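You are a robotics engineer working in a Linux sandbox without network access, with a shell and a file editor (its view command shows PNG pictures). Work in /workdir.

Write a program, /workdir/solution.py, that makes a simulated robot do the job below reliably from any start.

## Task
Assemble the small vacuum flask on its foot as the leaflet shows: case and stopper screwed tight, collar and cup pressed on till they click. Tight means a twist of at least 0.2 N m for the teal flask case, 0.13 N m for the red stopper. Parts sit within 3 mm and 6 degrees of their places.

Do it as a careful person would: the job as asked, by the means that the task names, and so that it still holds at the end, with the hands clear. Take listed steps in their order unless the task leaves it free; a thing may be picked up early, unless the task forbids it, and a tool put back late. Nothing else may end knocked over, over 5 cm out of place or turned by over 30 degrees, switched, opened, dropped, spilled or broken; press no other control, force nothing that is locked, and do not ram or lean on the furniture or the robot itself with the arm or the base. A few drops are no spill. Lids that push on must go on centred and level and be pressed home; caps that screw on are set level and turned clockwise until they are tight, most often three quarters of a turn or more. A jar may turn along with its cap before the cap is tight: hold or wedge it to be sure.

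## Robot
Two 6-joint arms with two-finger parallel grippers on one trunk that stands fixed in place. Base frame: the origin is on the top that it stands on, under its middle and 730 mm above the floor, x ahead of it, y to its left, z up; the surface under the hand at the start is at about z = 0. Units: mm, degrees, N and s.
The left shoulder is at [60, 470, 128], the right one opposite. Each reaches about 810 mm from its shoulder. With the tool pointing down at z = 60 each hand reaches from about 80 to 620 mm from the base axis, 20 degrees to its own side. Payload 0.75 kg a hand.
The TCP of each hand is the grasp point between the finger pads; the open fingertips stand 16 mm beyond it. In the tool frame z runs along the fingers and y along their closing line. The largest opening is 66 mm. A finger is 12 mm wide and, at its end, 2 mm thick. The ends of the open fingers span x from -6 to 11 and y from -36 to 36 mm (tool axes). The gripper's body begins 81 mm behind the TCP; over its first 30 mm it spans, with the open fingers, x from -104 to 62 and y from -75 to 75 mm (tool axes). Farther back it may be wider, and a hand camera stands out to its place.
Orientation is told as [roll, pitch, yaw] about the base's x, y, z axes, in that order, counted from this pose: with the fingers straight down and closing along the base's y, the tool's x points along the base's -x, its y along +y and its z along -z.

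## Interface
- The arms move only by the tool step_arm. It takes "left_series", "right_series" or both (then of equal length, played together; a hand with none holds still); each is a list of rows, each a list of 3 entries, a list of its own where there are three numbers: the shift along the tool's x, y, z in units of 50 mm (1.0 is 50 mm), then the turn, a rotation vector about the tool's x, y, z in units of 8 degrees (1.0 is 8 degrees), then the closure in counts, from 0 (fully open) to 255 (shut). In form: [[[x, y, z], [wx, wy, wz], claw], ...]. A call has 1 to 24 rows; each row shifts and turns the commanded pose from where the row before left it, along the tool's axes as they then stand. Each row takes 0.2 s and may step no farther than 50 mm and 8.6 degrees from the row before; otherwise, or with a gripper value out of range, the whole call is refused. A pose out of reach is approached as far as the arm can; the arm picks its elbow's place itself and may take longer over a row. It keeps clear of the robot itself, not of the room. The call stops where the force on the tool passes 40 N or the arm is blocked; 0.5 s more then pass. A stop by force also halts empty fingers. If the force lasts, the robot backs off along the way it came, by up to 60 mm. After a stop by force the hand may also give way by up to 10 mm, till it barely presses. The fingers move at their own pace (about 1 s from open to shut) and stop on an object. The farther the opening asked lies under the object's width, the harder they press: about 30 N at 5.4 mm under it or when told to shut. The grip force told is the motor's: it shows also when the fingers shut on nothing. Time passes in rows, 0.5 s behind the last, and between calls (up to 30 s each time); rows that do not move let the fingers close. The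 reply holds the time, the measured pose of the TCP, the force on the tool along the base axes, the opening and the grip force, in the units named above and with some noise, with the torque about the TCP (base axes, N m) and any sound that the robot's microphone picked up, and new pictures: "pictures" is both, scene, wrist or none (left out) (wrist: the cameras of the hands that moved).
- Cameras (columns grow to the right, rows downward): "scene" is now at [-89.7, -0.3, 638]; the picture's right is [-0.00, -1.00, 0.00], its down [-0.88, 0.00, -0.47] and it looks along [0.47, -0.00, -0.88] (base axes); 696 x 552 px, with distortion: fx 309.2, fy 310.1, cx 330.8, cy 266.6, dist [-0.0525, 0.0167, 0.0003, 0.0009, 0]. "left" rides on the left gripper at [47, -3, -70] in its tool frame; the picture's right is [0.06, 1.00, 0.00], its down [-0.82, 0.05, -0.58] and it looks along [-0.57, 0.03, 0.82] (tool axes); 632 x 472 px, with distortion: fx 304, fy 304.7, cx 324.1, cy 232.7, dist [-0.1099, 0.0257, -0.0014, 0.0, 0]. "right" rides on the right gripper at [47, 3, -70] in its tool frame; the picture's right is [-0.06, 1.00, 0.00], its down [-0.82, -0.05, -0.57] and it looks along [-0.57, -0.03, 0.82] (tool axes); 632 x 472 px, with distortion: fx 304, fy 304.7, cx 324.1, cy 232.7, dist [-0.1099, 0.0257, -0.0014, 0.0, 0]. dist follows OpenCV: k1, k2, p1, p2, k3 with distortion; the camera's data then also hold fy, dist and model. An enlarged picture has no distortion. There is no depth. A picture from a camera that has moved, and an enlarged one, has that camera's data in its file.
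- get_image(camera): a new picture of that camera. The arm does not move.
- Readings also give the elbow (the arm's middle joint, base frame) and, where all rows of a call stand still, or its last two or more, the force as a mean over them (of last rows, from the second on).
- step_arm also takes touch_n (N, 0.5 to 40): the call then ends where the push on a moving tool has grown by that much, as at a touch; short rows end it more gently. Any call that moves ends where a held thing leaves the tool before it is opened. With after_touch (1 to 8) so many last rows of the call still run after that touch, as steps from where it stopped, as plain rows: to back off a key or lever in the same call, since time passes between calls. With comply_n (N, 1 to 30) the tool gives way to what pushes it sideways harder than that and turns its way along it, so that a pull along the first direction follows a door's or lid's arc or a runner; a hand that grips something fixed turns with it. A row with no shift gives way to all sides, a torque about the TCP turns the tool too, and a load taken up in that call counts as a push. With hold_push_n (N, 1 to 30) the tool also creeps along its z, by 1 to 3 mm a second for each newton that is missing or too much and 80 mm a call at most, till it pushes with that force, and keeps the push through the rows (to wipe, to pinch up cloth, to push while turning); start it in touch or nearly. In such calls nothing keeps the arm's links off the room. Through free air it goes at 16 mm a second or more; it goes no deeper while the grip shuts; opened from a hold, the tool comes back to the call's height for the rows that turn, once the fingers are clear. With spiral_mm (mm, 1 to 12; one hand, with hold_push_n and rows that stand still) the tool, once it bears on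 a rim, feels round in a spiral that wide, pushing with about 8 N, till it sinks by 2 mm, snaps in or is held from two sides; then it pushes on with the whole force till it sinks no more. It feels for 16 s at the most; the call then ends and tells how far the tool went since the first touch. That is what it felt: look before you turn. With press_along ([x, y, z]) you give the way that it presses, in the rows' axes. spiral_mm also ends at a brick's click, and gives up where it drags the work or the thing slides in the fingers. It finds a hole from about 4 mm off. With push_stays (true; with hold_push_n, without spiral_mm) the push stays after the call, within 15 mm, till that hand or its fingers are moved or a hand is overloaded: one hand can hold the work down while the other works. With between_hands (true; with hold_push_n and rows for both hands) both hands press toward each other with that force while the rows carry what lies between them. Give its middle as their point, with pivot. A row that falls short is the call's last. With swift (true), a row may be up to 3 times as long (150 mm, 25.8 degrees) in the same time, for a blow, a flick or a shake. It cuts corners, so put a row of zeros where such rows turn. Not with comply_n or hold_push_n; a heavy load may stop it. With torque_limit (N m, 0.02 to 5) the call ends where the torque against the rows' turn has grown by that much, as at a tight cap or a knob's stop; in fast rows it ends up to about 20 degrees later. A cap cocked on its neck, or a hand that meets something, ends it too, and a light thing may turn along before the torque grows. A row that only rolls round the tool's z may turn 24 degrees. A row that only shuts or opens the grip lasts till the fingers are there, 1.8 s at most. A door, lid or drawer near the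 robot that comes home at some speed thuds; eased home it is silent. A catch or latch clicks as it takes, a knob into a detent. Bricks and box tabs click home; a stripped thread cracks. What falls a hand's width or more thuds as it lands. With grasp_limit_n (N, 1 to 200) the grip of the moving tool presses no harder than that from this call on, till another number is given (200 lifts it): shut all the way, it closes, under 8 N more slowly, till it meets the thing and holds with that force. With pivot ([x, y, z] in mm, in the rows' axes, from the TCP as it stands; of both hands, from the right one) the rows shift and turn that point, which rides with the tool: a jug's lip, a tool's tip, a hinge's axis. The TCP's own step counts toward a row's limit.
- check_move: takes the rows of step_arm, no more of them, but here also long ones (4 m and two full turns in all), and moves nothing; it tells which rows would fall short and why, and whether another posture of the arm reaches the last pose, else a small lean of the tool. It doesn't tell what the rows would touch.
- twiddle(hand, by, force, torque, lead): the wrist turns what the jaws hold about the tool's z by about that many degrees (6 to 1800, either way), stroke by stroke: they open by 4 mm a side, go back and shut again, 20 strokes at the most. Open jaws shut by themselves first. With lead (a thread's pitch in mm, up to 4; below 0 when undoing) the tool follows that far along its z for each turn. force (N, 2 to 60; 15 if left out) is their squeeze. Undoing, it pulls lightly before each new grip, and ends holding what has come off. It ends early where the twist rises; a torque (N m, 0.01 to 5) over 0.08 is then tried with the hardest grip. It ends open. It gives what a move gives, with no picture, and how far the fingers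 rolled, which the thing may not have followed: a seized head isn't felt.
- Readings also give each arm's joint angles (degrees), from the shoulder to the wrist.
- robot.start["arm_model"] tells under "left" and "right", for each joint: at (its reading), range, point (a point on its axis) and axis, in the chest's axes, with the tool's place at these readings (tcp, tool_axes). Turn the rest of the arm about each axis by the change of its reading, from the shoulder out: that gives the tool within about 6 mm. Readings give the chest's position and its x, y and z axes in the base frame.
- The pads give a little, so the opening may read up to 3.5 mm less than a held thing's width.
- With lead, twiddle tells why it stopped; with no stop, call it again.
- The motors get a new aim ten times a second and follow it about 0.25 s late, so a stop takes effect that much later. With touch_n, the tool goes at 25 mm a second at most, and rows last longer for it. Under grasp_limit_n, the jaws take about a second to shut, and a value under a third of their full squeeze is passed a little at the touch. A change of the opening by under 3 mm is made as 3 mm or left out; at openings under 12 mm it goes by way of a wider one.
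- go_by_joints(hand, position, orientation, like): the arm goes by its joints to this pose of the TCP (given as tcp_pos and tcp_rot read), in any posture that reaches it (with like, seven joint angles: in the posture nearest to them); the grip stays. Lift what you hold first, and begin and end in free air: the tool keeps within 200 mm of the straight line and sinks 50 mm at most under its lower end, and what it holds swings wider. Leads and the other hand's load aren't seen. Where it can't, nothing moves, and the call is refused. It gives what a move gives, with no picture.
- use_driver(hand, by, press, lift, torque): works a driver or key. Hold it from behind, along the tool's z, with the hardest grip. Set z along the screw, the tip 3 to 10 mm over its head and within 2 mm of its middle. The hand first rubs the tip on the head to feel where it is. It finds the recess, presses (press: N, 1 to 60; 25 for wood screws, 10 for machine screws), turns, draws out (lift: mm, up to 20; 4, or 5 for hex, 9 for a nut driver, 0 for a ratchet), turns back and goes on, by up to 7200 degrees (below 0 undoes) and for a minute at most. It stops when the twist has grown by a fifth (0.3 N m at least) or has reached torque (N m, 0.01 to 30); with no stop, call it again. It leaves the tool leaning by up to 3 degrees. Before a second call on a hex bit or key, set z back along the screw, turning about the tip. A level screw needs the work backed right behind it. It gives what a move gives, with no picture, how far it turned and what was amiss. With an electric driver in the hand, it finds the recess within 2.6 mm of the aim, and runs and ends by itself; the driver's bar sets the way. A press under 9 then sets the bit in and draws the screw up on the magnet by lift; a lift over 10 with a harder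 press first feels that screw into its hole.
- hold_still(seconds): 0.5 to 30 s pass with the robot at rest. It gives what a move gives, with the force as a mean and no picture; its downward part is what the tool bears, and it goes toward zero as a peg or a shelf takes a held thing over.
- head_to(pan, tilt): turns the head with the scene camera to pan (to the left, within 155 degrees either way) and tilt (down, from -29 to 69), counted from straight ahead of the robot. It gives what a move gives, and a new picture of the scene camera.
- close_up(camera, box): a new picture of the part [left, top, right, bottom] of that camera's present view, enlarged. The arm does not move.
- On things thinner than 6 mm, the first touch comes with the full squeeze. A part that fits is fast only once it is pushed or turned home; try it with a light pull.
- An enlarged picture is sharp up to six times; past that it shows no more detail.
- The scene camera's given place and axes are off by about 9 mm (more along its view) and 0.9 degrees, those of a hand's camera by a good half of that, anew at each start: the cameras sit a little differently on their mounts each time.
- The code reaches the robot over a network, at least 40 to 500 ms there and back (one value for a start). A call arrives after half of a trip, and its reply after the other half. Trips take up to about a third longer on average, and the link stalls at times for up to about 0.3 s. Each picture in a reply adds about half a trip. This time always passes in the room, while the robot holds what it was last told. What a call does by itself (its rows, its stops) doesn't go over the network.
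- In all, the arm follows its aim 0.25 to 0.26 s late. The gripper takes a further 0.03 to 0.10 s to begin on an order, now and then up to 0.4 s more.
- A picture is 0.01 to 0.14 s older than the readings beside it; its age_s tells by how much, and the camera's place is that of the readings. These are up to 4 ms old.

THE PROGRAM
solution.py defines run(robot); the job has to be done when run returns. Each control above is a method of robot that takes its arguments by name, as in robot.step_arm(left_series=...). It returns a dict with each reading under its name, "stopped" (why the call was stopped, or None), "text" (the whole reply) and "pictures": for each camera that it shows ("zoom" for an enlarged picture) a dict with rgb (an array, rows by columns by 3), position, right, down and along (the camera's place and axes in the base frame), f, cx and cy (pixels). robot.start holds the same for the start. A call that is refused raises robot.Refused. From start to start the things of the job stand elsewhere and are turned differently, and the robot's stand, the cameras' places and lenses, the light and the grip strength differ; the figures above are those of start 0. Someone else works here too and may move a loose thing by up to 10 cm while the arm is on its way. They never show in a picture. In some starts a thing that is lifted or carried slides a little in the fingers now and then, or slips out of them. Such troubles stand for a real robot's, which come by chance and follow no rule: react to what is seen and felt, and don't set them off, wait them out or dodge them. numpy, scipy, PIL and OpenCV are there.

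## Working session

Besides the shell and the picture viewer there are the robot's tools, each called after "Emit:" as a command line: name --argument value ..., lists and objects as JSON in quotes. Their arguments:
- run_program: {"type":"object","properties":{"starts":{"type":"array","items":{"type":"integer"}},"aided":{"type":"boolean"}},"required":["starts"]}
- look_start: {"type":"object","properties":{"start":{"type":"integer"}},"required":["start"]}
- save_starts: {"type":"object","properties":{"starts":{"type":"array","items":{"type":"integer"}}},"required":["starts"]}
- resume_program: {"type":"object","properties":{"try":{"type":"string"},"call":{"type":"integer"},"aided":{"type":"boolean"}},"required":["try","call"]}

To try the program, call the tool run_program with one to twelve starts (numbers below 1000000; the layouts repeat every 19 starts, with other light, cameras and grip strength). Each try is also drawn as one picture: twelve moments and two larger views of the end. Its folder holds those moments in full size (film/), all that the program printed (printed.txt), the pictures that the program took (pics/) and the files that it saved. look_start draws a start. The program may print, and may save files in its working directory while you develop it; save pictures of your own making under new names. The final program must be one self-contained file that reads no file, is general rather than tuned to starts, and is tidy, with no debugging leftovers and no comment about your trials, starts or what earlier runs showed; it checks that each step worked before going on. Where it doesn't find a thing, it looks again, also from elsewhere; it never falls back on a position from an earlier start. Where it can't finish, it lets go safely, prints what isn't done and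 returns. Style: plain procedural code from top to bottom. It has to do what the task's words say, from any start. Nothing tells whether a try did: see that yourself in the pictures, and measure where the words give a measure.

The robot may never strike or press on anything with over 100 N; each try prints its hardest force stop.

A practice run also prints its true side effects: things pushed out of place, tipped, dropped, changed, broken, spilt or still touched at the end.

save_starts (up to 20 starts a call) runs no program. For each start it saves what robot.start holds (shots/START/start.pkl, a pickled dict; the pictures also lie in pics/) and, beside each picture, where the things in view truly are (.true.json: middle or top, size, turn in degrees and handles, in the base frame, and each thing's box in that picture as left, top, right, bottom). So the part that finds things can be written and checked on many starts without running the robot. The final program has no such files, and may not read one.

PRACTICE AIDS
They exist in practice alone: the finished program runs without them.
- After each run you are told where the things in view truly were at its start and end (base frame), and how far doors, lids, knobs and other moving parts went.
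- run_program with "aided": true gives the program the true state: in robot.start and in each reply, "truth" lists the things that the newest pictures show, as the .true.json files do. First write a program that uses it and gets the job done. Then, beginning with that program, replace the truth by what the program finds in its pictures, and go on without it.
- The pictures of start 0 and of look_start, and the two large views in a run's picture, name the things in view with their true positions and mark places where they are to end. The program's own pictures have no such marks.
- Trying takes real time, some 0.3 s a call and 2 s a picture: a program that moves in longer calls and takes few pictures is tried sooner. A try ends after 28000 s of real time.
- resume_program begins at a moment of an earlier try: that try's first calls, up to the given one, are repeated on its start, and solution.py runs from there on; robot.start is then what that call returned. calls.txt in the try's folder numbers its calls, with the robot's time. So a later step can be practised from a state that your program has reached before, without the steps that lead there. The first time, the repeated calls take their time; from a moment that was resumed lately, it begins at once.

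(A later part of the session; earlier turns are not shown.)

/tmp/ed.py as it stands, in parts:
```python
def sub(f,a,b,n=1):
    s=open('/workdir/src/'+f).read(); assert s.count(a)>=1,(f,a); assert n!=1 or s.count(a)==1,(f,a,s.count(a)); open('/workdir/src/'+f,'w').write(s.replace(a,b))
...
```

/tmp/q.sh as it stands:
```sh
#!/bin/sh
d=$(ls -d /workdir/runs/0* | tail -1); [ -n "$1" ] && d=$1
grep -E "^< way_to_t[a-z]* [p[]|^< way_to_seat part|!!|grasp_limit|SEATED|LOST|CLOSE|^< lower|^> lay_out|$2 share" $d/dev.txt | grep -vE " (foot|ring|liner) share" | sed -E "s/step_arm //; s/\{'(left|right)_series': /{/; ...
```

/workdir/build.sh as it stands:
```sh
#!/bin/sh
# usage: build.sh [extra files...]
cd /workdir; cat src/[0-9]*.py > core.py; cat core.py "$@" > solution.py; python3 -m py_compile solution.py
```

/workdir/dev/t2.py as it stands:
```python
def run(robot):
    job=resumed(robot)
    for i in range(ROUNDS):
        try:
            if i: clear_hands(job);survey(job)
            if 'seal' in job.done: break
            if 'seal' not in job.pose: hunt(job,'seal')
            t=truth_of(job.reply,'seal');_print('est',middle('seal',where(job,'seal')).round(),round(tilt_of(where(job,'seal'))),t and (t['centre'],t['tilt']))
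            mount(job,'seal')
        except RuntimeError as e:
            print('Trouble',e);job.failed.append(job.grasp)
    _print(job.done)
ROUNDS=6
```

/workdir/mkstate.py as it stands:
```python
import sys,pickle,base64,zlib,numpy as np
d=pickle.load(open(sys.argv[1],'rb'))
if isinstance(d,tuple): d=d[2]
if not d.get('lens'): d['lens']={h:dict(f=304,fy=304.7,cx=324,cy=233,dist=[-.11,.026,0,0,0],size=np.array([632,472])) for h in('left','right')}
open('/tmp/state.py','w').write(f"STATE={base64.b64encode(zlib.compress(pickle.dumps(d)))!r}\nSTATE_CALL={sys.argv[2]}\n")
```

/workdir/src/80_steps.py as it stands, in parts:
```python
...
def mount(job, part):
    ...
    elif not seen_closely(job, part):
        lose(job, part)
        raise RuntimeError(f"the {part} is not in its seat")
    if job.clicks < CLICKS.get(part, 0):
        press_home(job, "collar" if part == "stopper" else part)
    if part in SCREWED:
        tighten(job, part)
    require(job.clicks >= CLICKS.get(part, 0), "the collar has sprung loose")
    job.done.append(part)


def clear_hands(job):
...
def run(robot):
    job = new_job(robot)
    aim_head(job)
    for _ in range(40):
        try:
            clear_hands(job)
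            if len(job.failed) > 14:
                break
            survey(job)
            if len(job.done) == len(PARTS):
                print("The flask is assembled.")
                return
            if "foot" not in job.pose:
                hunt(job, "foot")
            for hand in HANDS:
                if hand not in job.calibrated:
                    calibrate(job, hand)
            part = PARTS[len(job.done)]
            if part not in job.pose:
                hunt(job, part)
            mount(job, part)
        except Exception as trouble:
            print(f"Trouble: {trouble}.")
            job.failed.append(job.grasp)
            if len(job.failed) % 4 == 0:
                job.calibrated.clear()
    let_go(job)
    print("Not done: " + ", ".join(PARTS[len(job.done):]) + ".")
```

```bash
cd /workdir && cat src/30_outline.py src/40_find.py
```

```text
# ---------------------------------------------------------------- outlines

# The edges of an open finger that its camera sees, with y counted from the pad.
FINGER_EDGES = np.array([[(8.5, 0, 16), (-1, -0.1, 15.8)], [(-1, -0.1, 15.8), (-11.7, 2.9, -12.6)],
                         [(8.3, 1.9, 17.2), (10.2, 7.85, 5.8)]])


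def behind_round(section, points, eye):
    """Which points a solid of revolution hides from the eye, all in the solid's frame."""
    a = np.array(section, float)
    b = np.roll(a, -1, 0)
    px, py, pz = points.T[:, :, None]
    dx, dy, dz = (eye - points).T[:, :, None]
    flat = a[:, 1] == b[:, 1]
    with np.errstate(all="ignore"):
        t = (a[flat, 1] - pz) / dz
        r = np.hypot(px + t * dx, py + t * dy)
        hidden = ((t > 0) & (t < 1) & ((r - a[flat, 0]) * (r - b[flat, 0]) < 0)).any(1)
        a, b = a[~flat], b[~flat]
        taper = (b[:, 0] - a[:, 0]) / (b[:, 1] - a[:, 1])
        r = a[:, 0] + taper * (pz - a[:, 1])
        square, linear = dx * dx + dy * dy - (taper * dz) ** 2, px * dx + py * dy - r * taper * dz
        root = np.sqrt(linear ** 2 - square * (px * px + py * py - r * r))
        for t in ((-linear - root) / square, (-linear + root) / square):
            z = pz + t * dz
            hidden |= ((t > 0) & (t < 1) & ((z - a[:, 1]) * (z - b[:, 1]) < 0)).any(1)
    return hidden


def behind_boxes(boxes, points, eye):
    """Which points these boxes hide from the eye."""
    t = (boxes - points[:, None, None]) / (eye - points + 1e-9)[:, None, None]
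    enter, leave = t.min(2).max(2), t.max(2).min(2)
    return ((enter < leave) & (leave > 0) & (enter < 1)).any(1)


def round_edges(section, eye, spacing):
    """Points and tangents of the rims and silhouettes of a solid of revolution."""
    a = np.array(section, float)
    run = np.roll(a, -1, 0) - a
    normal = run[:, ::-1] * [1, -1] / norm(run, axis=1)[:, None]
    far, facing = np.hypot(eye[0], eye[1]), np.arctan2(eye[1], eye[0])
    rows = []
    for i, (r, z) in enumerate(a):
        if r > 0:
            turn = np.linspace(0, 2 * np.pi, int(2 * np.pi * r / spacing) + 4, endpoint=False)
            below, above = [n[0] * (far * np.cos(turn - facing) - r) + n[1] * (eye[2] - z) > 0
                            for n in (normal[i - 1], normal[i])]
            sharp = normal[i - 1] @ normal[i] < 0.75
            out = normal[i - 1] + normal[i]
            rows += [(t, r, 0, z, 0, 1, 0, out[0], 0, out[1])
                     for t in turn[(below != above) | (below & sharp)]]
        if normal[i, 0] > 0.05:
            reach = r - normal[i, 1] * (eye[2] - z) / normal[i, 0]
            if abs(reach) < far:
                count = max(1, int(norm(run[i]) / spacing))
                rows += [(facing + side * np.arccos(reach / far), r + u * run[i, 0], 0,
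                          z + u * run[i, 1], run[i, 0], 0, run[i, 1], normal[i, 0], 0, normal[i, 1])
                         for side in (-1, 1) for u in (np.arange(count) + 0.5) / count]
    rows = np.array(rows)
    turn = Rotation.from_rotvec(rows[:, :1] * [0, 0, 1])
    points, tangents, outward = (turn.apply(rows[:, k:k + 3]) for k in (1, 4, 7))
    seen = ~behind_round(section, points + 0.15 * outward, eye)
    return points[seen], tangents[seen] / norm(tangents[seen], axis=1)[:, None]


def straight_edges(lines, spacing):
    points, tangents = [], []
    for start, end in lines:
        count = int(norm(end - start) / spacing)
        points += [start + (end - start) * (k + 1) / (count + 1) for k in range(count)]
        tangents += [(end - start) / norm(end - start)] * count
    return np.array(points), np.array(tangents)


def foot_edges(eye):
    """The level edges of the plate, its clamps and the foot's eight flats, and the boss."""
    corners = np.pi / 8 + np.pi / 4 * np.arange(8)
    flats = 35.72 * np.c_[np.cos(corners), np.sin(corners)]
    loops = [np.c_[flats, np.full(8, z)] for z in (5, 17.3)]
    loops += [np.array([(x0, y0, z), (x1, y0, z), (x1, y1, z), (x0, y1, z)])
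              for (x0, y0, low), (x1, y1, high) in PLATE for z in (low, high)]
    points, tangents = straight_edges(
        [line for loop in loops for line in zip(loop, np.roll(loop, -1, 0))], 3)
    sight = (eye - points) / norm(eye - points, axis=1)[:, None]
    seen = ~behind_boxes(PLATE, points + 0.1 * sight, eye)
    seen &= ~behind_round(PROFILE["foot"], points + 0.8 * sight, eye)
    rims, along = round_edges(PROFILE["foot"], eye, 3)
    boss = rims[:, 2] > 26
    return np.r_[points[seen], rims[boss]], np.r_[tangents[seen], along[boss]]


def visible_edges(job, viewer, name, poses=None):
    """The edges of a thing, in its frame, that nothing known hides from a camera."""
    poses = poses or {other: where(job, other) for other in (*HANDS, *job.pose)}
    eye = (inv(poses[name]) @ poses[viewer])[:3, 3]
    if name in HANDS:
        finger = FINGER_EDGES + [0, job.opening[name] / 2, 0]
        return straight_edges(np.r_[finger, finger * [1, -1, 1]], 0.7)
    if name == "foot":
        points, tangents = foot_edges(eye)
    else:
        points, tangents = round_edges(PROFILE[name], eye, 2.5 if name in LONG else 1.5)
    seen = np.ones(len(points), bool)
    for other in poses:
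        into = inv(poses[other])
        there, origin = apply(into @ poses[name], points), (into @ poses[viewer])[:3, 3]
        if other in HANDS:
            boxes = hand_boxes(job.opening[other])
            seen &= ~behind_boxes(boxes[:8] if viewer.startswith(other) else boxes, there, origin)
        elif other in PROFILE and other != name:
            there += 0.3 * (origin - there) / norm(eye)
            seen &= ~behind_round(PROFILE[other], there, origin)
    return points[seen], tangents[seen]


# ---------------------------------------------------------------- matching outlines to pictures

# The share of an outline that has to meet edges; what mirrors, glares or is dark shows fewer.
LEAST_SHARE = {"liner": 0.35, "seal": 0.43, "stopper": 0.38, "cup": 0.45}


def prepared(picture, viewer):
    """A picture with what the matching needs: even noise, and edge directions."""
    smooth = cv2.GaussianBlur(16 * np.sqrt(picture["rgb"].astype(np.float32) + 8), (0, 0), 1)
    across, down = (cv2.Sobel(smooth, cv2.CV_32F, *order) / 8 for order in ((1, 0), (0, 1)))
    doubled = np.dstack([(across ** 2 - down ** 2).sum(2), (2 * across * down).sum(2)])
    power = norm(doubled, axis=2)
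    grain = max(0.5, np.sqrt(np.median(power)))
    ridges = cv2.GaussianBlur(doubled / (power + 12 * grain ** 2)[..., None], (0, 0), 1.5)
    return dict(picture, viewer=viewer, size=np.array(power.shape[::-1]), smooth=smooth,
                ridges=ridges, grain=grain)


def project(picture, points):
    """The pixels of points that are given in the camera's frame."""
    depth = np.maximum(points[..., 2], 1e-3)
    x, y = points[..., 0] / depth, points[..., 1] / depth
    k1, k2, p1, p2 = picture.get("dist", np.zeros(4))[:4]
    r2 = np.minimum(x * x + y * y, 3)
    swell = 1 + k1 * r2 + k2 * r2 * r2
    x, y = (x * swell + 2 * p1 * x * y + p2 * (r2 + 2 * x * x),
            y * swell + 2 * p2 * x * y + p1 * (r2 + 2 * y * y))
    return np.stack([picture["cx"] + picture["f"] * x,
                     picture["cy"] + picture.get("fy", picture["f"]) * y], -1)


def in_picture(picture, pose, points, margin=5):
    local = apply(pose, points)
    pixels = project(picture, local)
    inside = (pixels > margin) & (pixels < picture["size"] - margin)
    return inside.all(-1) & (local[..., 2] > 0.5 * norm(local, axis=-1))


def drawn(picture, pose, points, tangents):
    """Pixels and normals of an outline, and how the pixels follow a step of its pose."""
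    pixels = project(picture, apply(pose, points))
    by_shift = np.stack([project(picture, apply(pose, points + 0.01 * axis)) - pixels
                         for axis in np.eye(3)], -1) / 0.01
    along = (by_shift @ tangents[..., None])[..., 0]
    normals = along[:, ::-1] * [1, -1] / (norm(along, axis=1)[:, None] + 1e-9)
    by_turn = np.radians(np.cross(points[:, None], by_shift))
    return pixels, normals, np.concatenate([by_shift, by_turn], -1)


def nearest_edges(picture, pixels, normals, reach):
    """How far along each normal the likeliest edge lies, and whether there is one."""
    steps = np.arange(-reach - 2, reach + 3)
    section = 0
    for beside in (-2, 0, 2):
        at = (pixels + beside * normals[:, ::-1] * [1, -1])[:, None]
        at = (at + steps[:, None] * normals[:, None]).astype(np.float32)
        section = section + cv2.remap(picture["smooth"], at, None, cv2.INTER_LINEAR,
                                      borderMode=cv2.BORDER_REPLICATE) / 3
    rise = norm(section[:, 2:] - section[:, :-2], axis=2) / 2 / picture["grain"]
    inner, steps = rise[:, 1:-1], steps[2:-2]
    peak = (inner >= rise[:, :-2]) & (inner > rise[:, 2:]) & (inner > 1.8)
    worth = peak * np.log1p(inner) * np.exp(-(steps / reach) ** 2)
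    best, row = worth.argmax(1), np.arange(len(pixels))
    left, top, right = rise[row, best], rise[row, best + 1], rise[row, best + 2]
    fine = np.clip(0.5 * (left - right) / (left - 2 * top + right - 1e-9), -0.5, 0.5)
    return steps[best] + fine, worth[row, best] > 0


def rough_step(picture, pose, points, tangents, cover):
    """Search the whole range of likely poses for the one whose outline meets most edges."""
    pixels, normals, slope = drawn(picture, pose, points, tangents)
    size, axes = np.linalg.eigh(cover)
    root = axes * np.sqrt(size)
    slide = slope.mean(0) @ root
    warp = (normals[:, None] @ (slope @ root - slide))[:, 0]
    _, spread, ways = np.linalg.svd(warp / np.sqrt(len(points)), full_matrices=False)
    counts = [min(7, int(s * 1.2 + 0.5)) for s in spread[:2]]
    grids = [np.arange(-n, n + 1) * 2.5 / s for n, s in zip(counts, spread)]
    drift = slide @ slide.T + np.eye(2)
    reach = int(min(110, 3.5 * np.sqrt(drift.diagonal().max())))
    shifts = np.mgrid[-reach:reach + 1, -reach:reach + 1][::-1].transpose(1, 2, 0)
    unlikely = (shifts @ inv(drift) * shifts).sum(-1)
    first, second = np.pad(picture["ridges"].transpose(2, 0, 1), [(0, 0)] + [(reach, reach)] * 2)
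    every = slice(None, None, max(1, len(points) // 120))
    best = -np.inf, pixels
    for amounts in product(*grids):
        trial = nudged(pose, root @ (amounts @ ways[:2]))
        moved, normals, _ = drawn(picture, trial, points, tangents)
        moved += pixels.mean(0) - moved.mean(0)
        corners = np.clip(moved[every].round(), 0, picture["size"] - 1)
        score = np.zeros(unlikely.shape, np.float32)
        for (u, v), (a, b) in zip(corners.astype(int), normals[every].tolist()):
            window = slice(v, v + 2 * reach + 1), slice(u, u + 2 * reach + 1)
            score += (a * a - b * b) * first[window] + 2 * a * b * second[window]
        score = score / len(corners) - 0.004 * (unlikely + np.dot(amounts, amounts))
        if score.max() > best[0]:
            best = score.max(), moved + shifts.reshape(-1, 2)[score.argmax()]
    step = np.zeros(6)
    for _ in range(3):
        pixels, _, slope = drawn(picture, nudged(pose, step), points, tangents)
        slope = slope.reshape(-1, 6)
        wanted = slope.T @ ((best[1] - pixels).ravel() + slope @ step)
        step = np.linalg.solve(slope.T @ slope + 4 * len(points) * inv(cover) / 10, wanted)
    return step


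def match(job, picture, name):
    """Fit a thing's outline to a picture. Gives the share of it that met edges, among others."""
    viewer = picture["viewer"]
    pose, slope = relation(job, viewer, name)
    sight = inv(pose)[:3, 3]
    shape_doubt = np.diag([0.1, 0.1, 0.1, 0.05, 0.05, 0.05]) ** 2
    size_doubt = 0.7 if name in SOFT and job.parent[name] in HANDS else 0.1
    shape_doubt[:3, :3] += np.outer(sight, sight) * (size_doubt / RADIUS.get(name, 20)) ** 2
    before = slope @ job.cover @ slope.T + shape_doubt
    fit = SimpleNamespace(slope=slope, shape_doubt=shape_doubt, step=np.zeros(6),
                          share=0.0, count=0, surprise=0.0, pose=where(job, name))
    poses = {other: where(job, other) for other in (*HANDS, *job.pose)}
    for reach in (None, 4, 3, 3, 2, 2):
        if reach in (None, 4):
            poses[name] = poses[viewer] @ nudged(pose, fit.step)
            points, tangents = visible_edges(job, viewer, name, poses)
            inside = in_picture(picture, nudged(pose, fit.step), points)
            points, tangents = points[inside], tangents[inside]
            if len(points) < 20:
                return fit
        if reach is None:
            fit.step = rough_step(picture, pose, points, tangents, before)
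            continue
        pixels, normals, by_step = drawn(picture, nudged(pose, fit.step), points, tangents)
        rows = (normals[:, None] @ by_step)[:, 0]
        offset, found = nearest_edges(picture, pixels, normals, reach)
        offset += rows @ fit.step
        for _ in range(4):
            miss = offset - rows @ fit.step
            weight = found / (1 + (miss / (0.25 * reach)) ** 2) * 100 / len(points)
            fit.weight, fit.pull = rows.T @ (rows * weight[:, None]), rows.T @ (weight * offset)
            fit.step = np.linalg.solve(fit.weight + inv(before), fit.pull)
    fit.share, fit.count = np.mean(found & (abs(miss) < 1)), len(points)
    fit.surprise = np.sqrt(fit.step @ inv(before) @ fit.step)
    fit.pose = poses[viewer] @ nudged(pose, fit.step)
    return fit


def measure(job, picture, name):
    """Take a good match of a thing into the estimate; the better, the more it may surprise."""
    fit = match(job, picture, name)
    spare = fit.share - LEAST_SHARE.get(name, 0.5)
    good = spare >= 0 and fit.surprise < 3.5 + spare * min(12, fit.count / 6)
    if good:
        absorb(job, fit)
    return good


def likely_slides(job, picture, part):
    """The few poses, slid and swung between the pads, in which a held part meets most edges."""
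    viewer, size = picture["viewer"], picture["size"]
    view, ridges = inv(job.pose[viewer]), cv2.GaussianBlur(picture["ridges"], (0, 0), 1.5)
    shifts = np.mgrid[-12:12:33j, 0:1, -12:12:33j].reshape(3, -1).T

    def best_shift(swing, skew):
        sideways = np.cross(job.pose[part][:3, 2], (0, 1, 0))
        pose = frame(PAD / 2, (0, swing, 0)) @ frame(turn=skew * sideways)
        pose = pose @ frame(-PAD / 2) @ job.pose[part]
        poses = {job.parent[part]: np.eye(4), viewer: job.pose[viewer], part: pose}
        points, tangents = visible_edges(job, viewer, part, poses)
        every = slice(None, None, max(1, len(points) // 100))
        a, b = drawn(picture, view @ pose, points[every], tangents[every])[1].T
        pixels = project(picture, apply(view, apply(pose, points[every]) + shifts[:, None]))
        u, v = np.clip(pixels.round(), 0, size - 1).astype(int).transpose(2, 0, 1)
        score = (ridges[v, u] * np.c_[a * a - b * b, 2 * a * b]).sum((1, 2)) / max(1, len(a))
        return score.max(), frame(shifts[score.argmax()]) @ pose

    swings, chosen = range(-76, 77, 2) if part in LONG else range(-39, 40, 3), []
    for swing in sorted(swings, key=lambda swing: -best_shift(swing, 0)[0]):
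        if len(chosen) < 3 and all(abs(swing - other) > 3 for other in chosen):
            chosen.append(swing)
    return [max((best_shift(swing, skew) for skew in np.arange(-6, 7, 1.5)),
                key=lambda entry: entry[0])[1] for swing in chosen]


def track(job, picture, name, doubt, guesses=()):
    """Measure a thing that may have shifted, if a shift explains the picture clearly better."""
    unmoved = match(job, picture, name)
    best = 4, job
    for guess in (job.pose[name], *guesses):
        trial = imagined(job)
        trial.pose[name] = guess
        loosen(trial, name, doubt)
        fit = match(trial, picture, name)
        gain = (fit.share - max(unmoved.share, 0.3)) * fit.count
        if gain > best[0] + 8:
            best = gain, trial
    found = measure(best[1], picture, name)
    if found:
        vars(job).update(vars(best[1]))
    return found


# ---------------------------------------------------------------- finding things on the table

# Colours as ranges of log(red / green), log(blue / green) and log(green), less the table's.
COLOUR = {
    "case": [(-2, -0.25), (-1, 1), (-1, 2)],
    "foot": [(-2, -0.25), (-1, 1), (-1, 2)],
    "stand": [(-0.25, -0.05), (-0.2, 0.16), (-1.5, 1)],
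    "cup": [(-0.27, -0.04), (-0.3, 0.35), (-0.7, 2)],
    "liner": [(-2, -0.06), (-1, 1), (-2, 2)],
    "collar": [(-0.27, -0.04), (-0.3, 0.3), (-0.3, 2)],
    "seal": [(-0.27, -0.05), (0.07, 0.4), (-0.2, 2)],
    "cushion": [(-0.3, -0.06), (0.05, 0.4), (-3, -0.05)],
    "ring": [(0.15, 3), (-3, -0.15), (-2, 2)],
    "stopper": [(0.2, 3), (-0.15, 1), (-2, 2)],
}
WORK_AREA = np.array([(-70, -560), (560, 560)])

# The corners of the leaflet on its prop, with a margin, from the middle of its lower edge.
LEAFLET = np.array([(x, y, z) for y in (-218, 218) for x, z in ((-4, 0), (200, 0), (96, 265))])


def table_grid(spacing):
    (x0, y0), (x1, y1) = WORK_AREA
    return np.mgrid[x0:x1:spacing, y0:y1:spacing, 0:1].reshape(3, -1).T.astype(float)


def sample(job, picture, values, points):
    """A map's values where these points of the room lie in the picture, 0.4 outside it."""
    local = apply(inv(where(job, picture["viewer"])), points)
    pixels = project(picture, local).reshape(-1, 2).round().astype(int)
    kept = np.clip(pixels, 0, np.array(values.shape[1::-1]) - 1)
    found = values[kept[:, 1], kept[:, 0]].astype(np.float32)
    found[(kept != pixels).any(1)] = 0.4
    return found.reshape(points.shape[:-1] + values.shape[2:])


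def tints(job, picture):
    """Each pixel's colour relative to the table's."""
    red, green, blue = np.log(cv2.GaussianBlur(picture["rgb"], (0, 0), 1) + np.float32(6)).T
    tint = np.array([red - green, blue - green, green]).T
    spots = table_grid(15)
    spots = spots[in_picture(picture, inv(where(job, picture["viewer"])), spots)]
    table = sample(job, picture, tint, spots)
    return tint - np.median(table[table[:, 0] >= np.median(table[:, 0])], axis=0)


@lru_cache(maxsize=None)
def solid_points(name):
    """Points spread through a round thing's material."""
    section = np.array(PROFILE[name], np.float32)
    step = max(2, HEIGHT[name] / 16)
    inside = [(r, z) for r in np.arange(1, RADIUS[name] * (0.8 if name == "liner" else 1), 1.5)
              for z in np.arange(step / 2, HEIGHT[name], step)
              if cv2.pointPolygonTest(section, (r, z), False) > 0]
    r, z = np.array(inside)[np.linspace(0, len(inside) - 1, 90).astype(int)].T
    turn = 2.4 * np.arange(len(r))
    return np.c_[r * np.cos(turn), r * np.sin(turn), z]


@lru_cache(maxsize=None)
def hull_points(name):
    turn = np.linspace(0, 2 * np.pi, 16, endpoint=False)
    return np.array([(r * np.cos(t), r * np.sin(t), z) for r, z in PROFILE[name] for t in turn])


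def blot(job, picture, mask, points):
    """Mark the convex area that these points of the room cover in the picture."""
    local = apply(inv(where(job, picture["viewer"])), points)
    local = local[local[:, 2] > 0.3 * norm(local, axis=1)]
    if len(local) > 2:
        cv2.fillConvexPoly(mask, cv2.convexHull(project(picture, local).astype(np.int32)), 1)


def find_leaflet(job, picture):
    """The leaflet's lower edge is where the wood ends along a line of its length."""
    pale = tints(job, picture)[..., 0] < -0.08
    along = np.linspace(-205, 205, 21)
    inside = np.array([(x, y, 0) for x in (4, 12) for y in along])
    outside = np.array([(-5, y, 0) for y in along] + [(5, y, 0) for y in (-230, -220, 220, 230)])
    places = np.mgrid[330:640:3, -300:300:10, 0:1].reshape(3, -1).T
    best = 0.4, job.leaflet
    for turn in np.arange(-12, 13, 1.5):
        pose = frame(turn=(0, 0, turn))
        within, around = (sample(job, picture, pale, places[:, None] + apply(pose, points)).mean(1)
                          for points in (inside, outside))
        if (within - around).max() > best[0]:
            best = (within - around).max(), frame(places[(within - around).argmax()]) @ pose
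    job.leaflet = best[1]


def on_table(name, tilt):
    """The pose of a thing that touches the table over the origin, its axis tilted so far."""
    if name == "foot":
        return np.eye(4)
    pose = frame(turn=(0, tilt, 0)) @ frame((0, 0, -HEIGHT[name] / 2))
    if name == "case":
        pose = spun(pose, PROPPED)
    return lifted(pose, -apply(pose, hull_points(name))[:, 2].min())


def of_colour(tint, name):
    low, high = np.array(COLOUR[name]).T
    return ((tint > low) & (tint < high)).all(-1)


def likely_poses(job, picture, coloured, name, rest):
    """The few poses in which a thing best fills a patch of its colour."""
    inside = apply(rest, solid_points(name))
    hull = apply(rest, hull_points(name))
    ways = np.array([(np.cos(t), np.sin(t), 0) for t in np.arange(20) * np.pi / 10])
    high = hull[:, 2].max()
    outside = hull[(hull @ ways.T).argmax(0)] * [1, 1, 0] + ways * (high / 2 + 4) + [0, 0, high / 2]
    places = table_grid(4)
    near = inside[norm(inside[:, :2], axis=1).argsort()[:40:4]]
    places = places[sample(job, picture, coloured, places[:, None] + near).mean(1) > 0.45]
    scored = []
    for turn in [0] if abs(rest[2, 2]) > 0.99 else range(0, 360, 10):
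        pose = frame(turn=(0, 0, turn))
        within, around = (sample(job, picture, coloured, places[:, None] + apply(pose, points))
                          for points in (inside, outside))
        score = within.mean(1) - 0.5 * around.mean(1)
        scored += [(score[i], frame(places[i]) @ pose @ rest) for i in score.argsort()[-60:]]
    chosen = []
    for score, pose in sorted(scored, key=lambda entry: -entry[0]):
        if score > 0.4 and len(chosen) < 5 and not any(
                norm(middle(name, pose) - middle(name, other)) < 20
                and angle(pose[:3, 2], other[:3, 2]) < 25 for other in chosen):
            chosen.append(pose)
    return chosen


def overlap(picture, view, coloured, name, pose):
    """How well the patch that a thing would fill in this pose agrees with its colour, up to 1."""
    rings = apply(pose, hull_points(name)).reshape(-1, 16, 3)
    if name == "liner":
        # Its sides mirror the table, and only a strip along its top shows as grey.
        spokes = rings - rings.mean(1, keepdims=True)
        rings = rings - 0.3 * spokes + norm(spokes, axis=2, keepdims=True) * [0, 0, 0.36]
    pixels = project(picture, apply(view, rings))
    low = np.clip(pixels.min((0, 1)) - 12, 0, picture["size"] - 1).astype(int)
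    high = np.clip(pixels.max((0, 1)) + 12, 1, picture["size"]).astype(int)
    window = coloured[low[1]:high[1], low[0]:high[0]]
    patch = np.zeros(window.shape, np.uint8)
    corners = [np.roll(pixels - low, shift, (0, 1)) for shift in ((0, 0), (0, 1), (1, 1), (1, 0))]
    for facet in (8 * np.stack(corners, 2)).astype(np.int32).reshape(-1, 4, 2):
        cv2.fillConvexPoly(patch, facet, 1, shift=3)
    hits = patch[window == 1].sum()
    return hits / ((window == 1).sum() + patch[window == 0].sum() + 0.1 * (patch.sum() - hits) + 1)


def best_overlap(job, picture, coloured, name, pose):
    """Shift and turn a thing on the table till it covers its colour best."""
    view, about = inv(where(job, picture["viewer"])), frame(middle(name, pose))
    turning = 0 if abs(pose[2, 2]) > 0.99 else 150 / HEIGHT[name]

    def moved(step):
        return about @ frame((*step[:2], 0), (0, 0, step[2] * turning)) @ inv(about) @ pose

    best = minimize(lambda step: -overlap(picture, view, coloured, name, moved(step)), np.zeros(3),
                    method="Nelder-Mead",
                    options=dict(initial_simplex=5 * np.eye(4, 3, -1), xatol=0.7, fatol=0.02))
    return -best.fun, moved(best.x)


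def find(job, picture, coloured, name, tilts):
    """Search a whole picture for a thing by colour and outline, and note where it is.

    A place counts for less where it was looked for in vain, or far from where it last was;
    the more so while it may only be hidden there.
    """
    best, last = (0, None), last_place(job, name)
    for tilt in tilts:
        for pose in likely_poses(job, picture, coloured, name, on_table(name, tilt)):
            score, pose = best_overlap(job, picture, coloured, name, pose)
            place = middle(name, pose)
            score -= 0.05 * sum(norm(place - other) < 25 for other in job.vacant) ** 2
            if last is not None:
                too_far = max(0, norm((place - last)[:2]) - 120)
                score -= too_far / (200 if name in job.pose else 2000)
            trial = imagined(job)
            shift, turn = (1.2, 1) if name == "liner" else (3, 1 if name == "foot" else 6)
            put(trial, name, None, pose, [shift, shift, 0.1, 0.1, 0.1, turn])
            fit = match(trial, picture, name)
            believable = fit.share > max(LEAST_SHARE.get(name, 0.55), 1.15 - score)
            score += fit.share * (0.3 if name == "liner" else 1)
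            if name in job.upset and abs(pose[2, 2]) < 0.1:
                score += 0.08 * pose[:3, 2] @ job.upset[name]
            if believable and score > best[0]:
                loosen(trial, name, [100, 100, 0, 0, 0, 0])
                absorb(trial, fit)
                best = score, trial
    if best[1] is not None:
        vars(job).update(vars(best[1]))
    return best[1] is not None


def find_handle(job, picture, span=180):
    """Turn the case about its axis till its handle covers what is teal beside its body."""
    pose, teal = match(job, picture, "case").pose, of_colour(tints(job, picture), "case")
    eye = (inv(pose) @ where(job, picture["viewer"]))[:3, 3]
    line, _ = straight_edges(zip(HANDLE, HANDLE[1:]), 2)
    tube = (line[:, None] + 3.4 * np.r_[np.eye(3), -np.eye(3)]).reshape(-1, 3)
    best = 5, 0
    for turn in np.arange(-span, span, 0.5):
        points = apply(frame(turn=(0, 0, turn)), tube)
        beside = ~behind_round([(0, 0), (32, 0), (32, 150), (24, 177), (0, 177)],
                               2 * points - eye, eye)
        score = (sample(job, picture, teal, apply(pose, points)) - 0.72) @ beside
        best = max(best, (score - min(1.5 * abs(turn), 15), turn))
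    spin(job, "case", best[1])


def search(job, picture, names):
    """Find these things in a picture, the large ones first."""
    tint = tints(job, picture)
    taken = np.zeros(tint.shape[:2], np.uint8)
    if job.leaflet is not None:
        blot(job, picture, taken, apply(job.leaflet, LEAFLET))
    for start, end, radius in TRUNK:
        blot(job, picture, taken, np.array([
            np.add(point, (radius * np.cos(t), radius * np.sin(t), 0))
            for point in (start, end) for t in range(19)]))
    for name in sorted(COLOUR, key=lambda name: name in names):
        if name in names:
            coloured = np.where(taken, np.float32(0.3), of_colour(tint, name))
            if name in job.upset or not find(job, picture, coloured, name, RESTS[name][:1]):
                find(job, picture, coloured, name, RESTS[name])
            if name == "case" and name in job.pose:
                find_handle(job, picture)
        if name in job.pose:
            shape = hull_points(name)
            if name == "foot":
                shape = np.r_[shape, box_corners(PLATE[0])]
                for box in NEXT_DOOR:
                    blot(job, picture, taken, apply(where(job, name), box_corners(box)))
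            blot(job, picture, taken, apply(where(job, name), shape))
```

```bash
cd /workdir && ls runs/062_start115 | grep state; cat runs/062_start115/printed.txt; /tmp/q.sh runs/062_start115 seal | head -120
```

```text
state009.pkl
state095.pkl
state1003.pkl
state1034.pkl
state1110.pkl
state1252.pkl
state1314.pkl
state141.pkl
state1460.pkl
state1524.pkl
state167.pkl
state213.pkl
state293.pkl
state380.pkl
state430.pkl
state460.pkl
state487.pkl
state519.pkl
state551.pkl
state583.pkl
state619.pkl
state649.pkl
state681.pkl
state710.pkl
state740.pkl
state772.pkl
state803.pkl
state825.pkl
state856.pkl
state884.pkl
state921.pkl
state973.pkl
#158 Trouble: the ring slipped out of the fingers.
#284 Trouble: the seal does not go into its seat.
#286 Trouble: the seal slipped out of the fingers.
#361 Trouble: the seal does not go into its seat.
#423 Trouble: the seal slipped out of the fingers.
#817 Trouble: the seal slipped out of the fingers.
#840 Trouble: the seal sits badly in the fingers.
#904 Trouble: the seal sits badly in the fingers.
#966 Trouble: the seal slipped out of the fingers.
#1182 The handle will not point the way that the leaflet shows.
#1524 The flask is assembled.
< way_to_seat part=cushion tilt=30 width=40 shut=0 opening=58 back=42 cost=1.2 hand=right turn=160
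 CLOSE cushion right [-0.4 -0.4 -1.8] calls 3
 #56 163.9s r {4} at [105.3 5.3 26.6] F [1.2, -0.6, 2.6] open 38.4 grip 4.3 
< lower 12.9
< lower 8.8
< lower 1.6
SEATED cushion 0 True [-0.3 -0.1 0.7] 0.2 None
< way_to_seat part=liner tilt=-70 width=47 shut=0 opening=65 back=90 cost=0.8 hand=right turn=180
 CLOSE liner right [-0.4 0.5 0.1] calls 7
 #108 242.2s r {25} at [ 194.4 -207.8 25.3] F [0.6, 0.3, 3.6] open 44.1 grip 22.9 
< lower 18.7
< lower 10.8
< lower 0.2
SEATED liner 0 True [0.6 0.7 0.2] 1.9 None
< way_to_seat part=ring tilt=10 width=51 shut=0 opening=66 back=46 cost=1.1 hand=left turn=320
 CLOSE ring left [-0.2 -0.8 -1. ] calls 7
 #154 330.3s l {10} at [399.4 88.4 18.2] F [0.5, 0.1, 5.4] open 50.2 grip 8.6 
LOST 158 stopped in row 9 (left hand): the held thing left the tool; the commanded pose is now the measured one thud [('
!! Trouble: the ring slipped out of the fingers.
< way_to_seat part=ring tilt=10 width=51 shut=0 opening=66 back=46 cost=1.4 hand=left turn=320
 CLOSE ring left [-0.7 0.1 -0.9] calls 5
 #178 374.6s l {10} at [402.8 91. 18.3] F [0.5, 0.6, 7.0] open 49.0 grip 9.3 
< lower 32.2
< lower 30.5
< lower 1.3
SEATED ring 0 True [-0. 0.2 0.8] 0.4 None
< way_to_seat tilt=-20 width=9 shut=0 opening=27 back=42.5 cost=2.4 hand=left turn=50
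 053@216 left seal share 0.67 n 233 surprise 1.0 step [ 0.76 0.21 1.01 -0.05 -0.02 0.01] sd [2.18 2.15 0.7 ] 
 054@221 left seal share 0.63 n 199 surprise 0.8 step [-0.02 0.17 0.39 -0.05 0.02 0.03] sd [0.21 0.21 0.57] 
 CLOSE seal left [-0.2 0.4 -0.6] calls 3
 #225 449.7s l {10} at [260.1 70.3 17.1] F [0.0, 2.1, 10.3] open 9.1 grip 16.7 
 055@226 left seal share 0.63 n 149 surprise 3.2 step [0.58 1.73 1.37 0.36 0.2 2.3 ] sd [0.59 0.6 0.57] 
 056@228 left seal share 0.73 n 149 surprise 0.9 step [-0.37 0.28 3.28 -0.86 -0.12 1.05] sd [1.47 1.51 1.75] 
 057@230 left seal share 0.65 n 142 surprise 0.8 step [-0.51 -0.16 2.88 -0.07 -0.19 0.02] sd [0.33 0.24 1.47] 
< lower 11.8
 061@235 left seal share 0.60 n 151 surprise 0.5 step [ 0.38 0.5 -1.56 -0.03 -0.53 0.39] sd [1.47 1.45 2.15] 
< lower 9.1
< lower 8.1
 065@256 left seal share 0.56 n 147 surprise 0.4 step [ 0.21 0.19 -1.16 0.32 0.22 -0.3 ] sd [0.43 0.31 1.77] 
< lower 11.0
 069@262 left seal share 0.58 n 147 surprise 0.4 step [ 0.26 0.15 -1.18 0.08 0.13 -0.09] sd [0.38 0.26 1.61] 
< lower 8.6
< lower 8.1
 073@272 left seal share 0.56 n 148 surprise 0.4 step [ 0.17 0.14 -0.9 0.12 0.12 -0.12] sd [0.34 0.24 1.49] 
< lower 10.7
 077@279 left seal share 0.58 n 147 surprise 0.3 step [ 0.2 0.11 -0.87 0.02 0.04 -0.08] sd [0.32 0.22 1.4 ] 
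< lower 9.8
< lower 8.3
!! Trouble: the seal does not go into its seat.
> lay_out
LOST 286 stopped in row 20 (left hand): the held thing left the tool; the commanded pose is now the measured one None [(
!! Trouble: the seal slipped out of the fingers.
< way_to_seat tilt=10 width=9 shut=0 opening=27 back=42.5 cost=1.0 hand=left turn=310
 081@296 left seal share 0.69 n 289 surprise 1.3 step [ 0.97 1.63 1.04 -0.06 -0.08 0. ] sd [2.38 2.17 0.74] 
 082@298 left seal share 0.74 n 238 surprise 1.7 step [-0.45 0.57 0.28 0.01 0.01 0.01] sd [0.26 0.32 0.54] 
 CLOSE seal left [ 0.7 0.6 -0. ] calls 4
 #303 566.0s l {10} at [268.7 248.6 19.4] F [0.4, -0.2, 5.8] open 8.4 grip 20.5 
 083@304 left seal share 0.81 n 147 surprise 2.4 step [-1.11 1.71 0.45 -0.03 0. -1.83] sd [0.6 0.63 0.53] 
 084@306 left seal share 0.82 n 147 surprise 0.5 step [-0.38 0.61 0.95 -0.07 0.17 -0.05] sd [0.22 0.3 0.43] 
 085@308 left seal share 0.76 n 147 surprise 0.5 step [-0.29 0.49 0.73 -0.1 0.06 -0.04] sd [0.19 0.28 0.42] 
< lower 12.7
 089@314 left seal share 0.77 n 146 surprise 0.4 step [-0.21 0.38 0.67 -0.02 0.06 0. ] sd [0.18 0.27 0.41] 
< lower 9.0
< lower 8.3
 093@326 left seal share 0.77 n 146 surprise 0.7 step [-0.24 0.4 0.67 -0.17 0.06 -0.01] sd [0.17 0.26 0.41] 
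< lower 12.4
 097@333 left seal share 0.73 n 147 surprise 0.6 step [-0.22 0.43 0.73 -0.06 0.06 0. ] sd [0.17 0.25 0.4 ] 
< lower 9.1
< lower 8.2
 101@344 left seal share 0.79 n 146 surprise 0.8 step [-0.18 0.34 0.55 -0.15 0.06 -0.01] sd [0.16 0.25 0.4 ] 
< lower 13.2
 105@352 left seal share 0.79 n 149 surprise 0.9 step [ 0.26 -0.52 -0.98 -1.84 1.17 -0.42] sd [1.4 1.54 1.73] 
< lower 9.8
< lower 9.6
!! Trouble: the seal does not go into its seat.
> lay_out
 109@364 left seal share 0.85 n 150 surprise 1.1 step [ 0.49 -1.05 -1.52 -0.54 0.45 -0.09] sd [0.47 0.77 1.23] 
< lower 2.1
< way_to_seat tilt=10 width=9 shut=0 opening=27 back=42.5 cost=1.3 hand=left turn=320
 122@413 left seal share 0.67 n 287 surprise 1.4 step [ 0.73 0.88 1.61 -0.07 -0.11 0.02] sd [2.38 2.21 1.04] 
 123@415 left seal share 0.75 n 241 surprise 1.4 step [-0.38 0.47 0.33 -0.02 -0.01 0. ] sd [0.29 0.31 0.64] 
 CLOSE seal left [ 0.5 0.6 -0.7] calls 3
 #419 767.0s l {10} at [292.4 251. 19.5] F [-0.5, 0.5, 2.2] open 8.0 grip 19.1 
 124@420 left seal share 0.84 n 146 surprise 1.7 step [-0.99 1.23 0.67 -0.12 0.47 -1.08] sd [0.64 0.63 0.6 ] 
 125@422 left seal share 0.85 n 148 surprise 0.7 step [-0.58 0.61 1.16 -0.25 0.2 -0.04] sd [0.28 0.32 0.5 ] 
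LOST 423 stopped in row 6 (left hand): the held thing left the tool; the commanded pose is now the measured one None [('
!! Trouble: the seal slipped out of the fingers.
< way_to_table ['tilt=-125 width=38 shut=33 opening=54 back=56.0 cost=3.0 hand=left turn=130', '[284. 236. 19.] axis [-0
 126@433 left seal share 0.64 n 254 surprise 0.9 step [-0.08 1.35 0.49 0.01 0.14 -0.02] sd [2.53 2.18 1.07] 
 127@435 left seal share 0.67 n 231 surprise 1.0 step [-0.01 0.35 -0.17 0.02 0.06 -0.08] sd [0.66 0.75 0.36] 
 CLOSE seal left [-0.7 -0.7 -0.8] calls 4
 #440 814.1s l {10} at [275.3 198.4 17.2] F [-1.6, 0.6, 2.5] open 31.9 grip 0.6 
 128@441 left seal share 0.68 n 185 surprise 1.9 step [ 2.01 -3.6 1.42 -4. -3.11 -0.75] sd [1.4 1.47 1.66] 
 129@443 left seal share 0.59 n 212 surprise 2.4 step [-0.86 -2.28 1.86 -3.28 -2.5 -2.75] sd [1.73 1.88 1.6 ] 
> lay_out
 130@445 left seal share 0.08 n 219 surprise 0.3 step [ 0.15 -0.18 -0.03 0.04 -0.01 0.03] sd [1.28 1.46 0.21] 
< lower 0.0
< way_to_table ['tilt=-125 width=38 shut=33 opening=54 back=56.0 cost=3.0 hand=left turn=130', '[284. 236. 19.] axis [-0
 131@463 left seal share 0.66 n 251 surprise 0.6 step [-0.22 0.82 0.03 0.04 0.08 0.01] sd [2.37 2.14 0.66] 
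 132@465 left seal share 0.69 n 236 surprise 0.9 step [-0.04 0.33 0.05 0.06 0.07 -0.05] sd [0.63 0.72 0.32] 
 CLOSE seal left [-0.2 -0.8 -0.9] calls 2
 #468 872.0s l {10} at [275.6 197.7 17.3] F [1.9, 0.6, 5.4] open 33.1 grip 1.6 
 133@469 left seal share 0.66 n 188 surprise 0.7 step [ 0.69 -1.23 0.12 0.29 0.32 -0.07] sd [0.53 0.56 0.49] 
 134@471 left seal share 0.53 n 184 surprise 2.5 step [-1.55 -0.38 -1.58 -5.04 -0.68 -0.65] sd [1.31 1.41 1.51] 
> lay_out
 135@473 left seal share 0.10 n 183 surprise 1.2 step [ 2.42 -3.07 -0.1 -0.01 0.04 -0.01] sd [0.98 1.17 0.18] 
< lower 0.5
< way_to_table ['tilt=-125 width=38 shut=33 opening=54 back=56.0 cost=3.0 hand=left turn=130', '[284. 236. 19.] axis [-0
 136@490 left seal share 0.67 n 254 surprise 0.8 step [-0.22 0.9 0.33 -0. 0.05 -0. ] sd [2.3 2.13 0.59] 
 137@492 left seal share 0.66 n 233 surprise 1.1 step [ 0.14 0.16 -0.14 0.03 0.02 -0.05] sd [0.61 0.68 0.3 ] 
 CLOSE seal left [-1.3 0.4 -0.9] calls 6
 #499 933.5s l {10} at [275.1 199.2 18.3] F [1.0, -0.7, -1.5] open 31.2 grip 0.2 
 138@500 left seal share 0.66 n 187 surprise 0.9 step [-1.76 0.74 -0.71 0.54 0.85 -0.95] sd [1.4 1.47 1.65] 
 139@502 left seal share 0.64 n 183 surprise 1.5 step [-0.56 -1.25 -0.05 2.02 2.02 -1.26] sd [1.61 1.78 1.57] 
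> lay_out
 140@504 left seal share 0.58 n 184 surprise 1.5 step [-1.08 3.02 -0.95 0.64 2.52 1.11] sd [1.81 1.98 1.57] 
< lower 0.4
< way_to_table ['tilt=-125 width=38 shut=33 opening=54 back=56.0 cost=3.0 hand=left turn=130', '[284. 236. 19.] axis [-0
 141@522 left seal share 0.66 n 253 surprise 0.7 step [-0.32 0.93 0.24 -0. 0.04 0.01] sd [2.33 2.14 0.55] 
 142@524 left seal share 0.69 n 233 surprise 0.7 step [ 0.13 -0.15 -0.06 0.03 0.05 0. ] sd [0.61 0.67 0.29] 
```

```bash
cd /workdir && cat /tmp/ed.py; python3 - <<'E'
exec(open('/tmp/ed.py').read())
sub('80_steps.py','''    job.done.append(part)
''','''    job.done.append(part)
    job.failed.clear()
''')
sub('80_steps.py','for _ in range(40):','for _ in range(60):')
E
python3 mkstate.py runs/062_start115/state430.pkl 430; ./build.sh devtools.py /tmp/state.py dev/t2.py
```

```text
def sub(f,a,b,n=1):
    s=open('/workdir/src/'+f).read(); assert s.count(a)>=1,(f,a); assert n!=1 or s.count(a)==1,(f,a,s.count(a)); open('/workdir/src/'+f,'w').write(s.replace(a,b))
def between(f,a,b,new):
    s=open('/workdir/src/'+f).read(); i=s.index(a); j=s.index(b,i) if b else len(s); open('/workdir/src/'+f,'w').write(s[:i]+new+s[j:])
```

Emit:
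resume_program --try "062_start115" --call 430 --aided true

```text
start 115: the program ran to its end; ended at 996 s after 126 calls; force stops 0; side effects: none; picture: runs/067_start115/film.png
truly, at the start (base frame, mm): black liner cushion middle [110.0, 10.0, 10.0], turned -40.0 degrees; silvered glass liner middle [177.0, -197.0, 24.0], turned 69.0 degrees; orange shoulder ring middle [405.0, 88.0, 7.0], turned -3.0 degrees; white mouth seal middle [275.0, 55.0, 6.0], turned 91.0 degrees; teal flask case middle [357.0, -205.0, 24.0], turned 160.0 degrees; cream pouring collar middle [220.0, 121.0, 11.0], turned -83.0 degrees; red stopper middle [121.0, -99.0, 15.0], turned 75.0 degrees; cream cup middle [199.0, -399.0, 29.0], turned -149.0 degrees; flask foot middle [250.0, -20.0, 16.0], turned -90.0 degrees; flask leaflet middle [574.0, -20.0, 133.0], turned -90.0 degrees
truly, at the end (base frame, mm): black liner cushion middle [251.0, -21.0, 27.0], turned -70.0 degrees; silvered glass liner middle [251.0, -22.0, 99.0], turned -178.0 degrees; orange shoulder ring middle [251.0, -22.0, 152.0], turned -36.0 degrees; white mouth seal middle [251.0, -22.0, 172.0], turned 53.0 degrees; teal flask case middle [357.0, -205.0, 24.0], turned 160.0 degrees; cream pouring collar middle [220.0, 121.0, 11.0], turned -83.0 degrees; red stopper middle [121.0, -99.0, 15.0], turned 75.0 degrees; cream cup middle [199.0, -399.0, 29.0], turned -149.0 degrees; burnt flower die middle [220.0, 590.0, 16.0], turned -90.0 degrees; silver foil guide middle [260.0, 770.0, 40.0], turned -90.0 degrees; new flower die middle [260.0, 770.0, 32.0], turned -90.0 degrees; black die frame middle [260.0, 770.0, 29.0], turned -90.0 degrees
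est [269. 190.   5.] 180 ([275.0, 191.0, 6.0], 180)
est [280. 237.   5.] 180 None
est [277. 239.  19.] 90 ([283.0, 239.0, 19.0], 90)
est [294. 220.   6.] 0 ([300.0, 221.0, 6.0], 0)
['cushion', 'liner', 'ring', 'seal']
```

```bash
cd /workdir && /tmp/q.sh "" seal | tail -40; python3 mkstate.py runs/062_start115/state293.pkl 293; ./build.sh devtools.py /tmp/state.py dev/t2.py
```

```text
< way_to_table ['tilt=145 back=42 cost=4.6 hand=left turn=310', '[284. 236. 19.] axis [-0.71 0.71 0. ]']
 001@433 left seal share 0.64 n 273 e [-5.2 -0.36 -0.06] tilt 179.9/180
 002@435 left seal share 0.67 n 231 e [-5.5 0.15 -0.49] tilt 179.9/180
 CLOSE seal left [ 0.1 -0.6 -0.9] calls 3
 #439 804.2s l {10} at [287.3 186.5 16. ] F [-0.3, 1.4, 2.8] open 6.5 grip 11.1 
 003@440 left seal share 0.72 n 144 e [-6.23 -0.39 -1.04] tilt 165.6/180
 004@442 left seal share 0.72 n 138 e [-5.95 -0.41 -1.15] tilt 165.1/180
> lay_out
 005@444 left seal share 0.70 n 145 e [-4.68 0.39 -0.19] tilt 167.9/165
< lower 0.0
< way_to_table ['tilt=145 back=42 cost=4.5 hand=left turn=340', '[284. 236. 19.] axis [-0.71 0.71 0. ]']
 006@465 left seal share 0.69 n 260 surprise 0.7 step [-0.99 0.71 -0.39 -0.03 0.05 -0.06] sd [2.32 2.17 0.61] 
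 007@468 left seal share 0.67 n 233 surprise 0.7 step [-0. 0.03 -0.38 -0.03 0.06 -0.03] sd [0.31 0.26 0.5 ] 
 CLOSE seal left [0.5 0.1 0.1] calls 2
 #471 858.6s l {10} at [293.8 225.5 16.8] F [0.7, -0.4, 1.9] open 6.5 grip 11.1 
 008@472 left seal share 0.67 n 135 e [-4.64 -0.13 0.95] tilt 179.4/180
 009@474 left seal share 0.66 n 132 e [-4.74 0.42 0.37] tilt 179.4/180
> lay_out
 010@476 left seal share 0.68 n 131 e [-4.52 -1.49 0.25] tilt 90.3/90
< lower -0.2
< way_to_topple tilt=-75 opening=12 back=45 cost=0.3 hand=left turn=180
 011@495 left seal share 0.83 n 257 e [-5.32 0.57 0.32] tilt 90.0/90
 012@497 left seal share 0.80 n 161 e [-5.58 0.8 0.44] tilt 90.0/90
 CLOSE seal left [-0. 0. -1.1] calls 5
< way_to_seat tilt=30 back=42.5 cost=1.2 hand=left turn=220
 013@513 left seal share 0.70 n 283 e [-4.79 0.46 -0.18] tilt 0.0/0
 014@515 left seal share 0.69 n 236 e [-4.8 0.83 -0.12] tilt 0.1/0
 CLOSE seal left [ 0.4 -0.7 -0.1] calls 6
 #522 946.3s l {10} at [305.5 213.2 20.4] F [-0.1, 0.0, 1.0] open 8.7 grip 19.0 
 015@523 left seal share 0.88 n 132 e [-4.3 0.08 0.64] tilt 2.2/3
 016@525 left seal share 0.83 n 133 e [-4.35 -0.04 0.46] tilt 3.1/4
 017@527 left seal share 0.81 n 134 e [-6.75 0.22 2.25] tilt 0.5/1
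< lower 12.8
 021@534 left seal share 0.68 n 132 e [-5.32 0.3 2.2 ] tilt 0.8/1
< lower 8.7
< lower 1.8
 026@551 left seal share 0.74 n 270 e [-6.11 0.11 1.83] tilt 0.2/0
SEATED seal 0 True [-0.5 -0.3 1.6] 0.2 ([251.0, -22.0, 172.0], 0)
```

Emit:
resume_program --try "062_start115" --call 293 --aided true

```text
start 115: the program ran to its end; ended at 618 s after 44 calls; force stops 0; side effects: none; picture: runs/068_start115/film.png
truly, at the start (base frame, mm): black liner cushion middle [110.0, 10.0, 10.0], turned -40.0 degrees; silvered glass liner middle [177.0, -197.0, 24.0], turned 69.0 degrees; orange shoulder ring middle [405.0, 88.0, 7.0], turned -3.0 degrees; white mouth seal middle [275.0, 55.0, 6.0], turned 91.0 degrees; teal flask case middle [357.0, -205.0, 24.0], turned 160.0 degrees; cream pouring collar middle [220.0, 121.0, 11.0], turned -83.0 degrees; red stopper middle [121.0, -99.0, 15.0], turned 75.0 degrees; cream cup middle [199.0, -399.0, 29.0], turned -149.0 degrees; flask foot middle [250.0, -20.0, 16.0], turned -90.0 degrees; flask leaflet middle [574.0, -20.0, 133.0], turned -90.0 degrees
truly, at the end (base frame, mm): black liner cushion middle [251.0, -21.0, 27.0], turned -70.0 degrees; silvered glass liner middle [251.0, -22.0, 99.0], turned -176.0 degrees; orange shoulder ring middle [251.0, -22.0, 152.0], turned -34.0 degrees; white mouth seal middle [251.0, -22.0, 172.0], turned 42.0 degrees; teal flask case middle [357.0, -205.0, 24.0], turned 160.0 degrees; cream pouring collar middle [220.0, 121.0, 11.0], turned -83.0 degrees; red stopper middle [121.0, -99.0, 15.0], turned 75.0 degrees; cream cup middle [199.0, -399.0, 29.0], turned -149.0 degrees; burnt flower die middle [220.0, 590.0, 16.0], turned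 -90.0 degrees; silver foil guide middle [260.0, 770.0, 40.0], turned -90.0 degrees; new flower die middle [260.0, 770.0, 32.0], turned -90.0 degrees; black die frame middle [260.0, 770.0, 29.0], turned -90.0 degrees
est [256. 237.   6.] 0 ([263.0, 239.0, 6.0], 0)
['cushion', 'liner', 'ring', 'seal']
```

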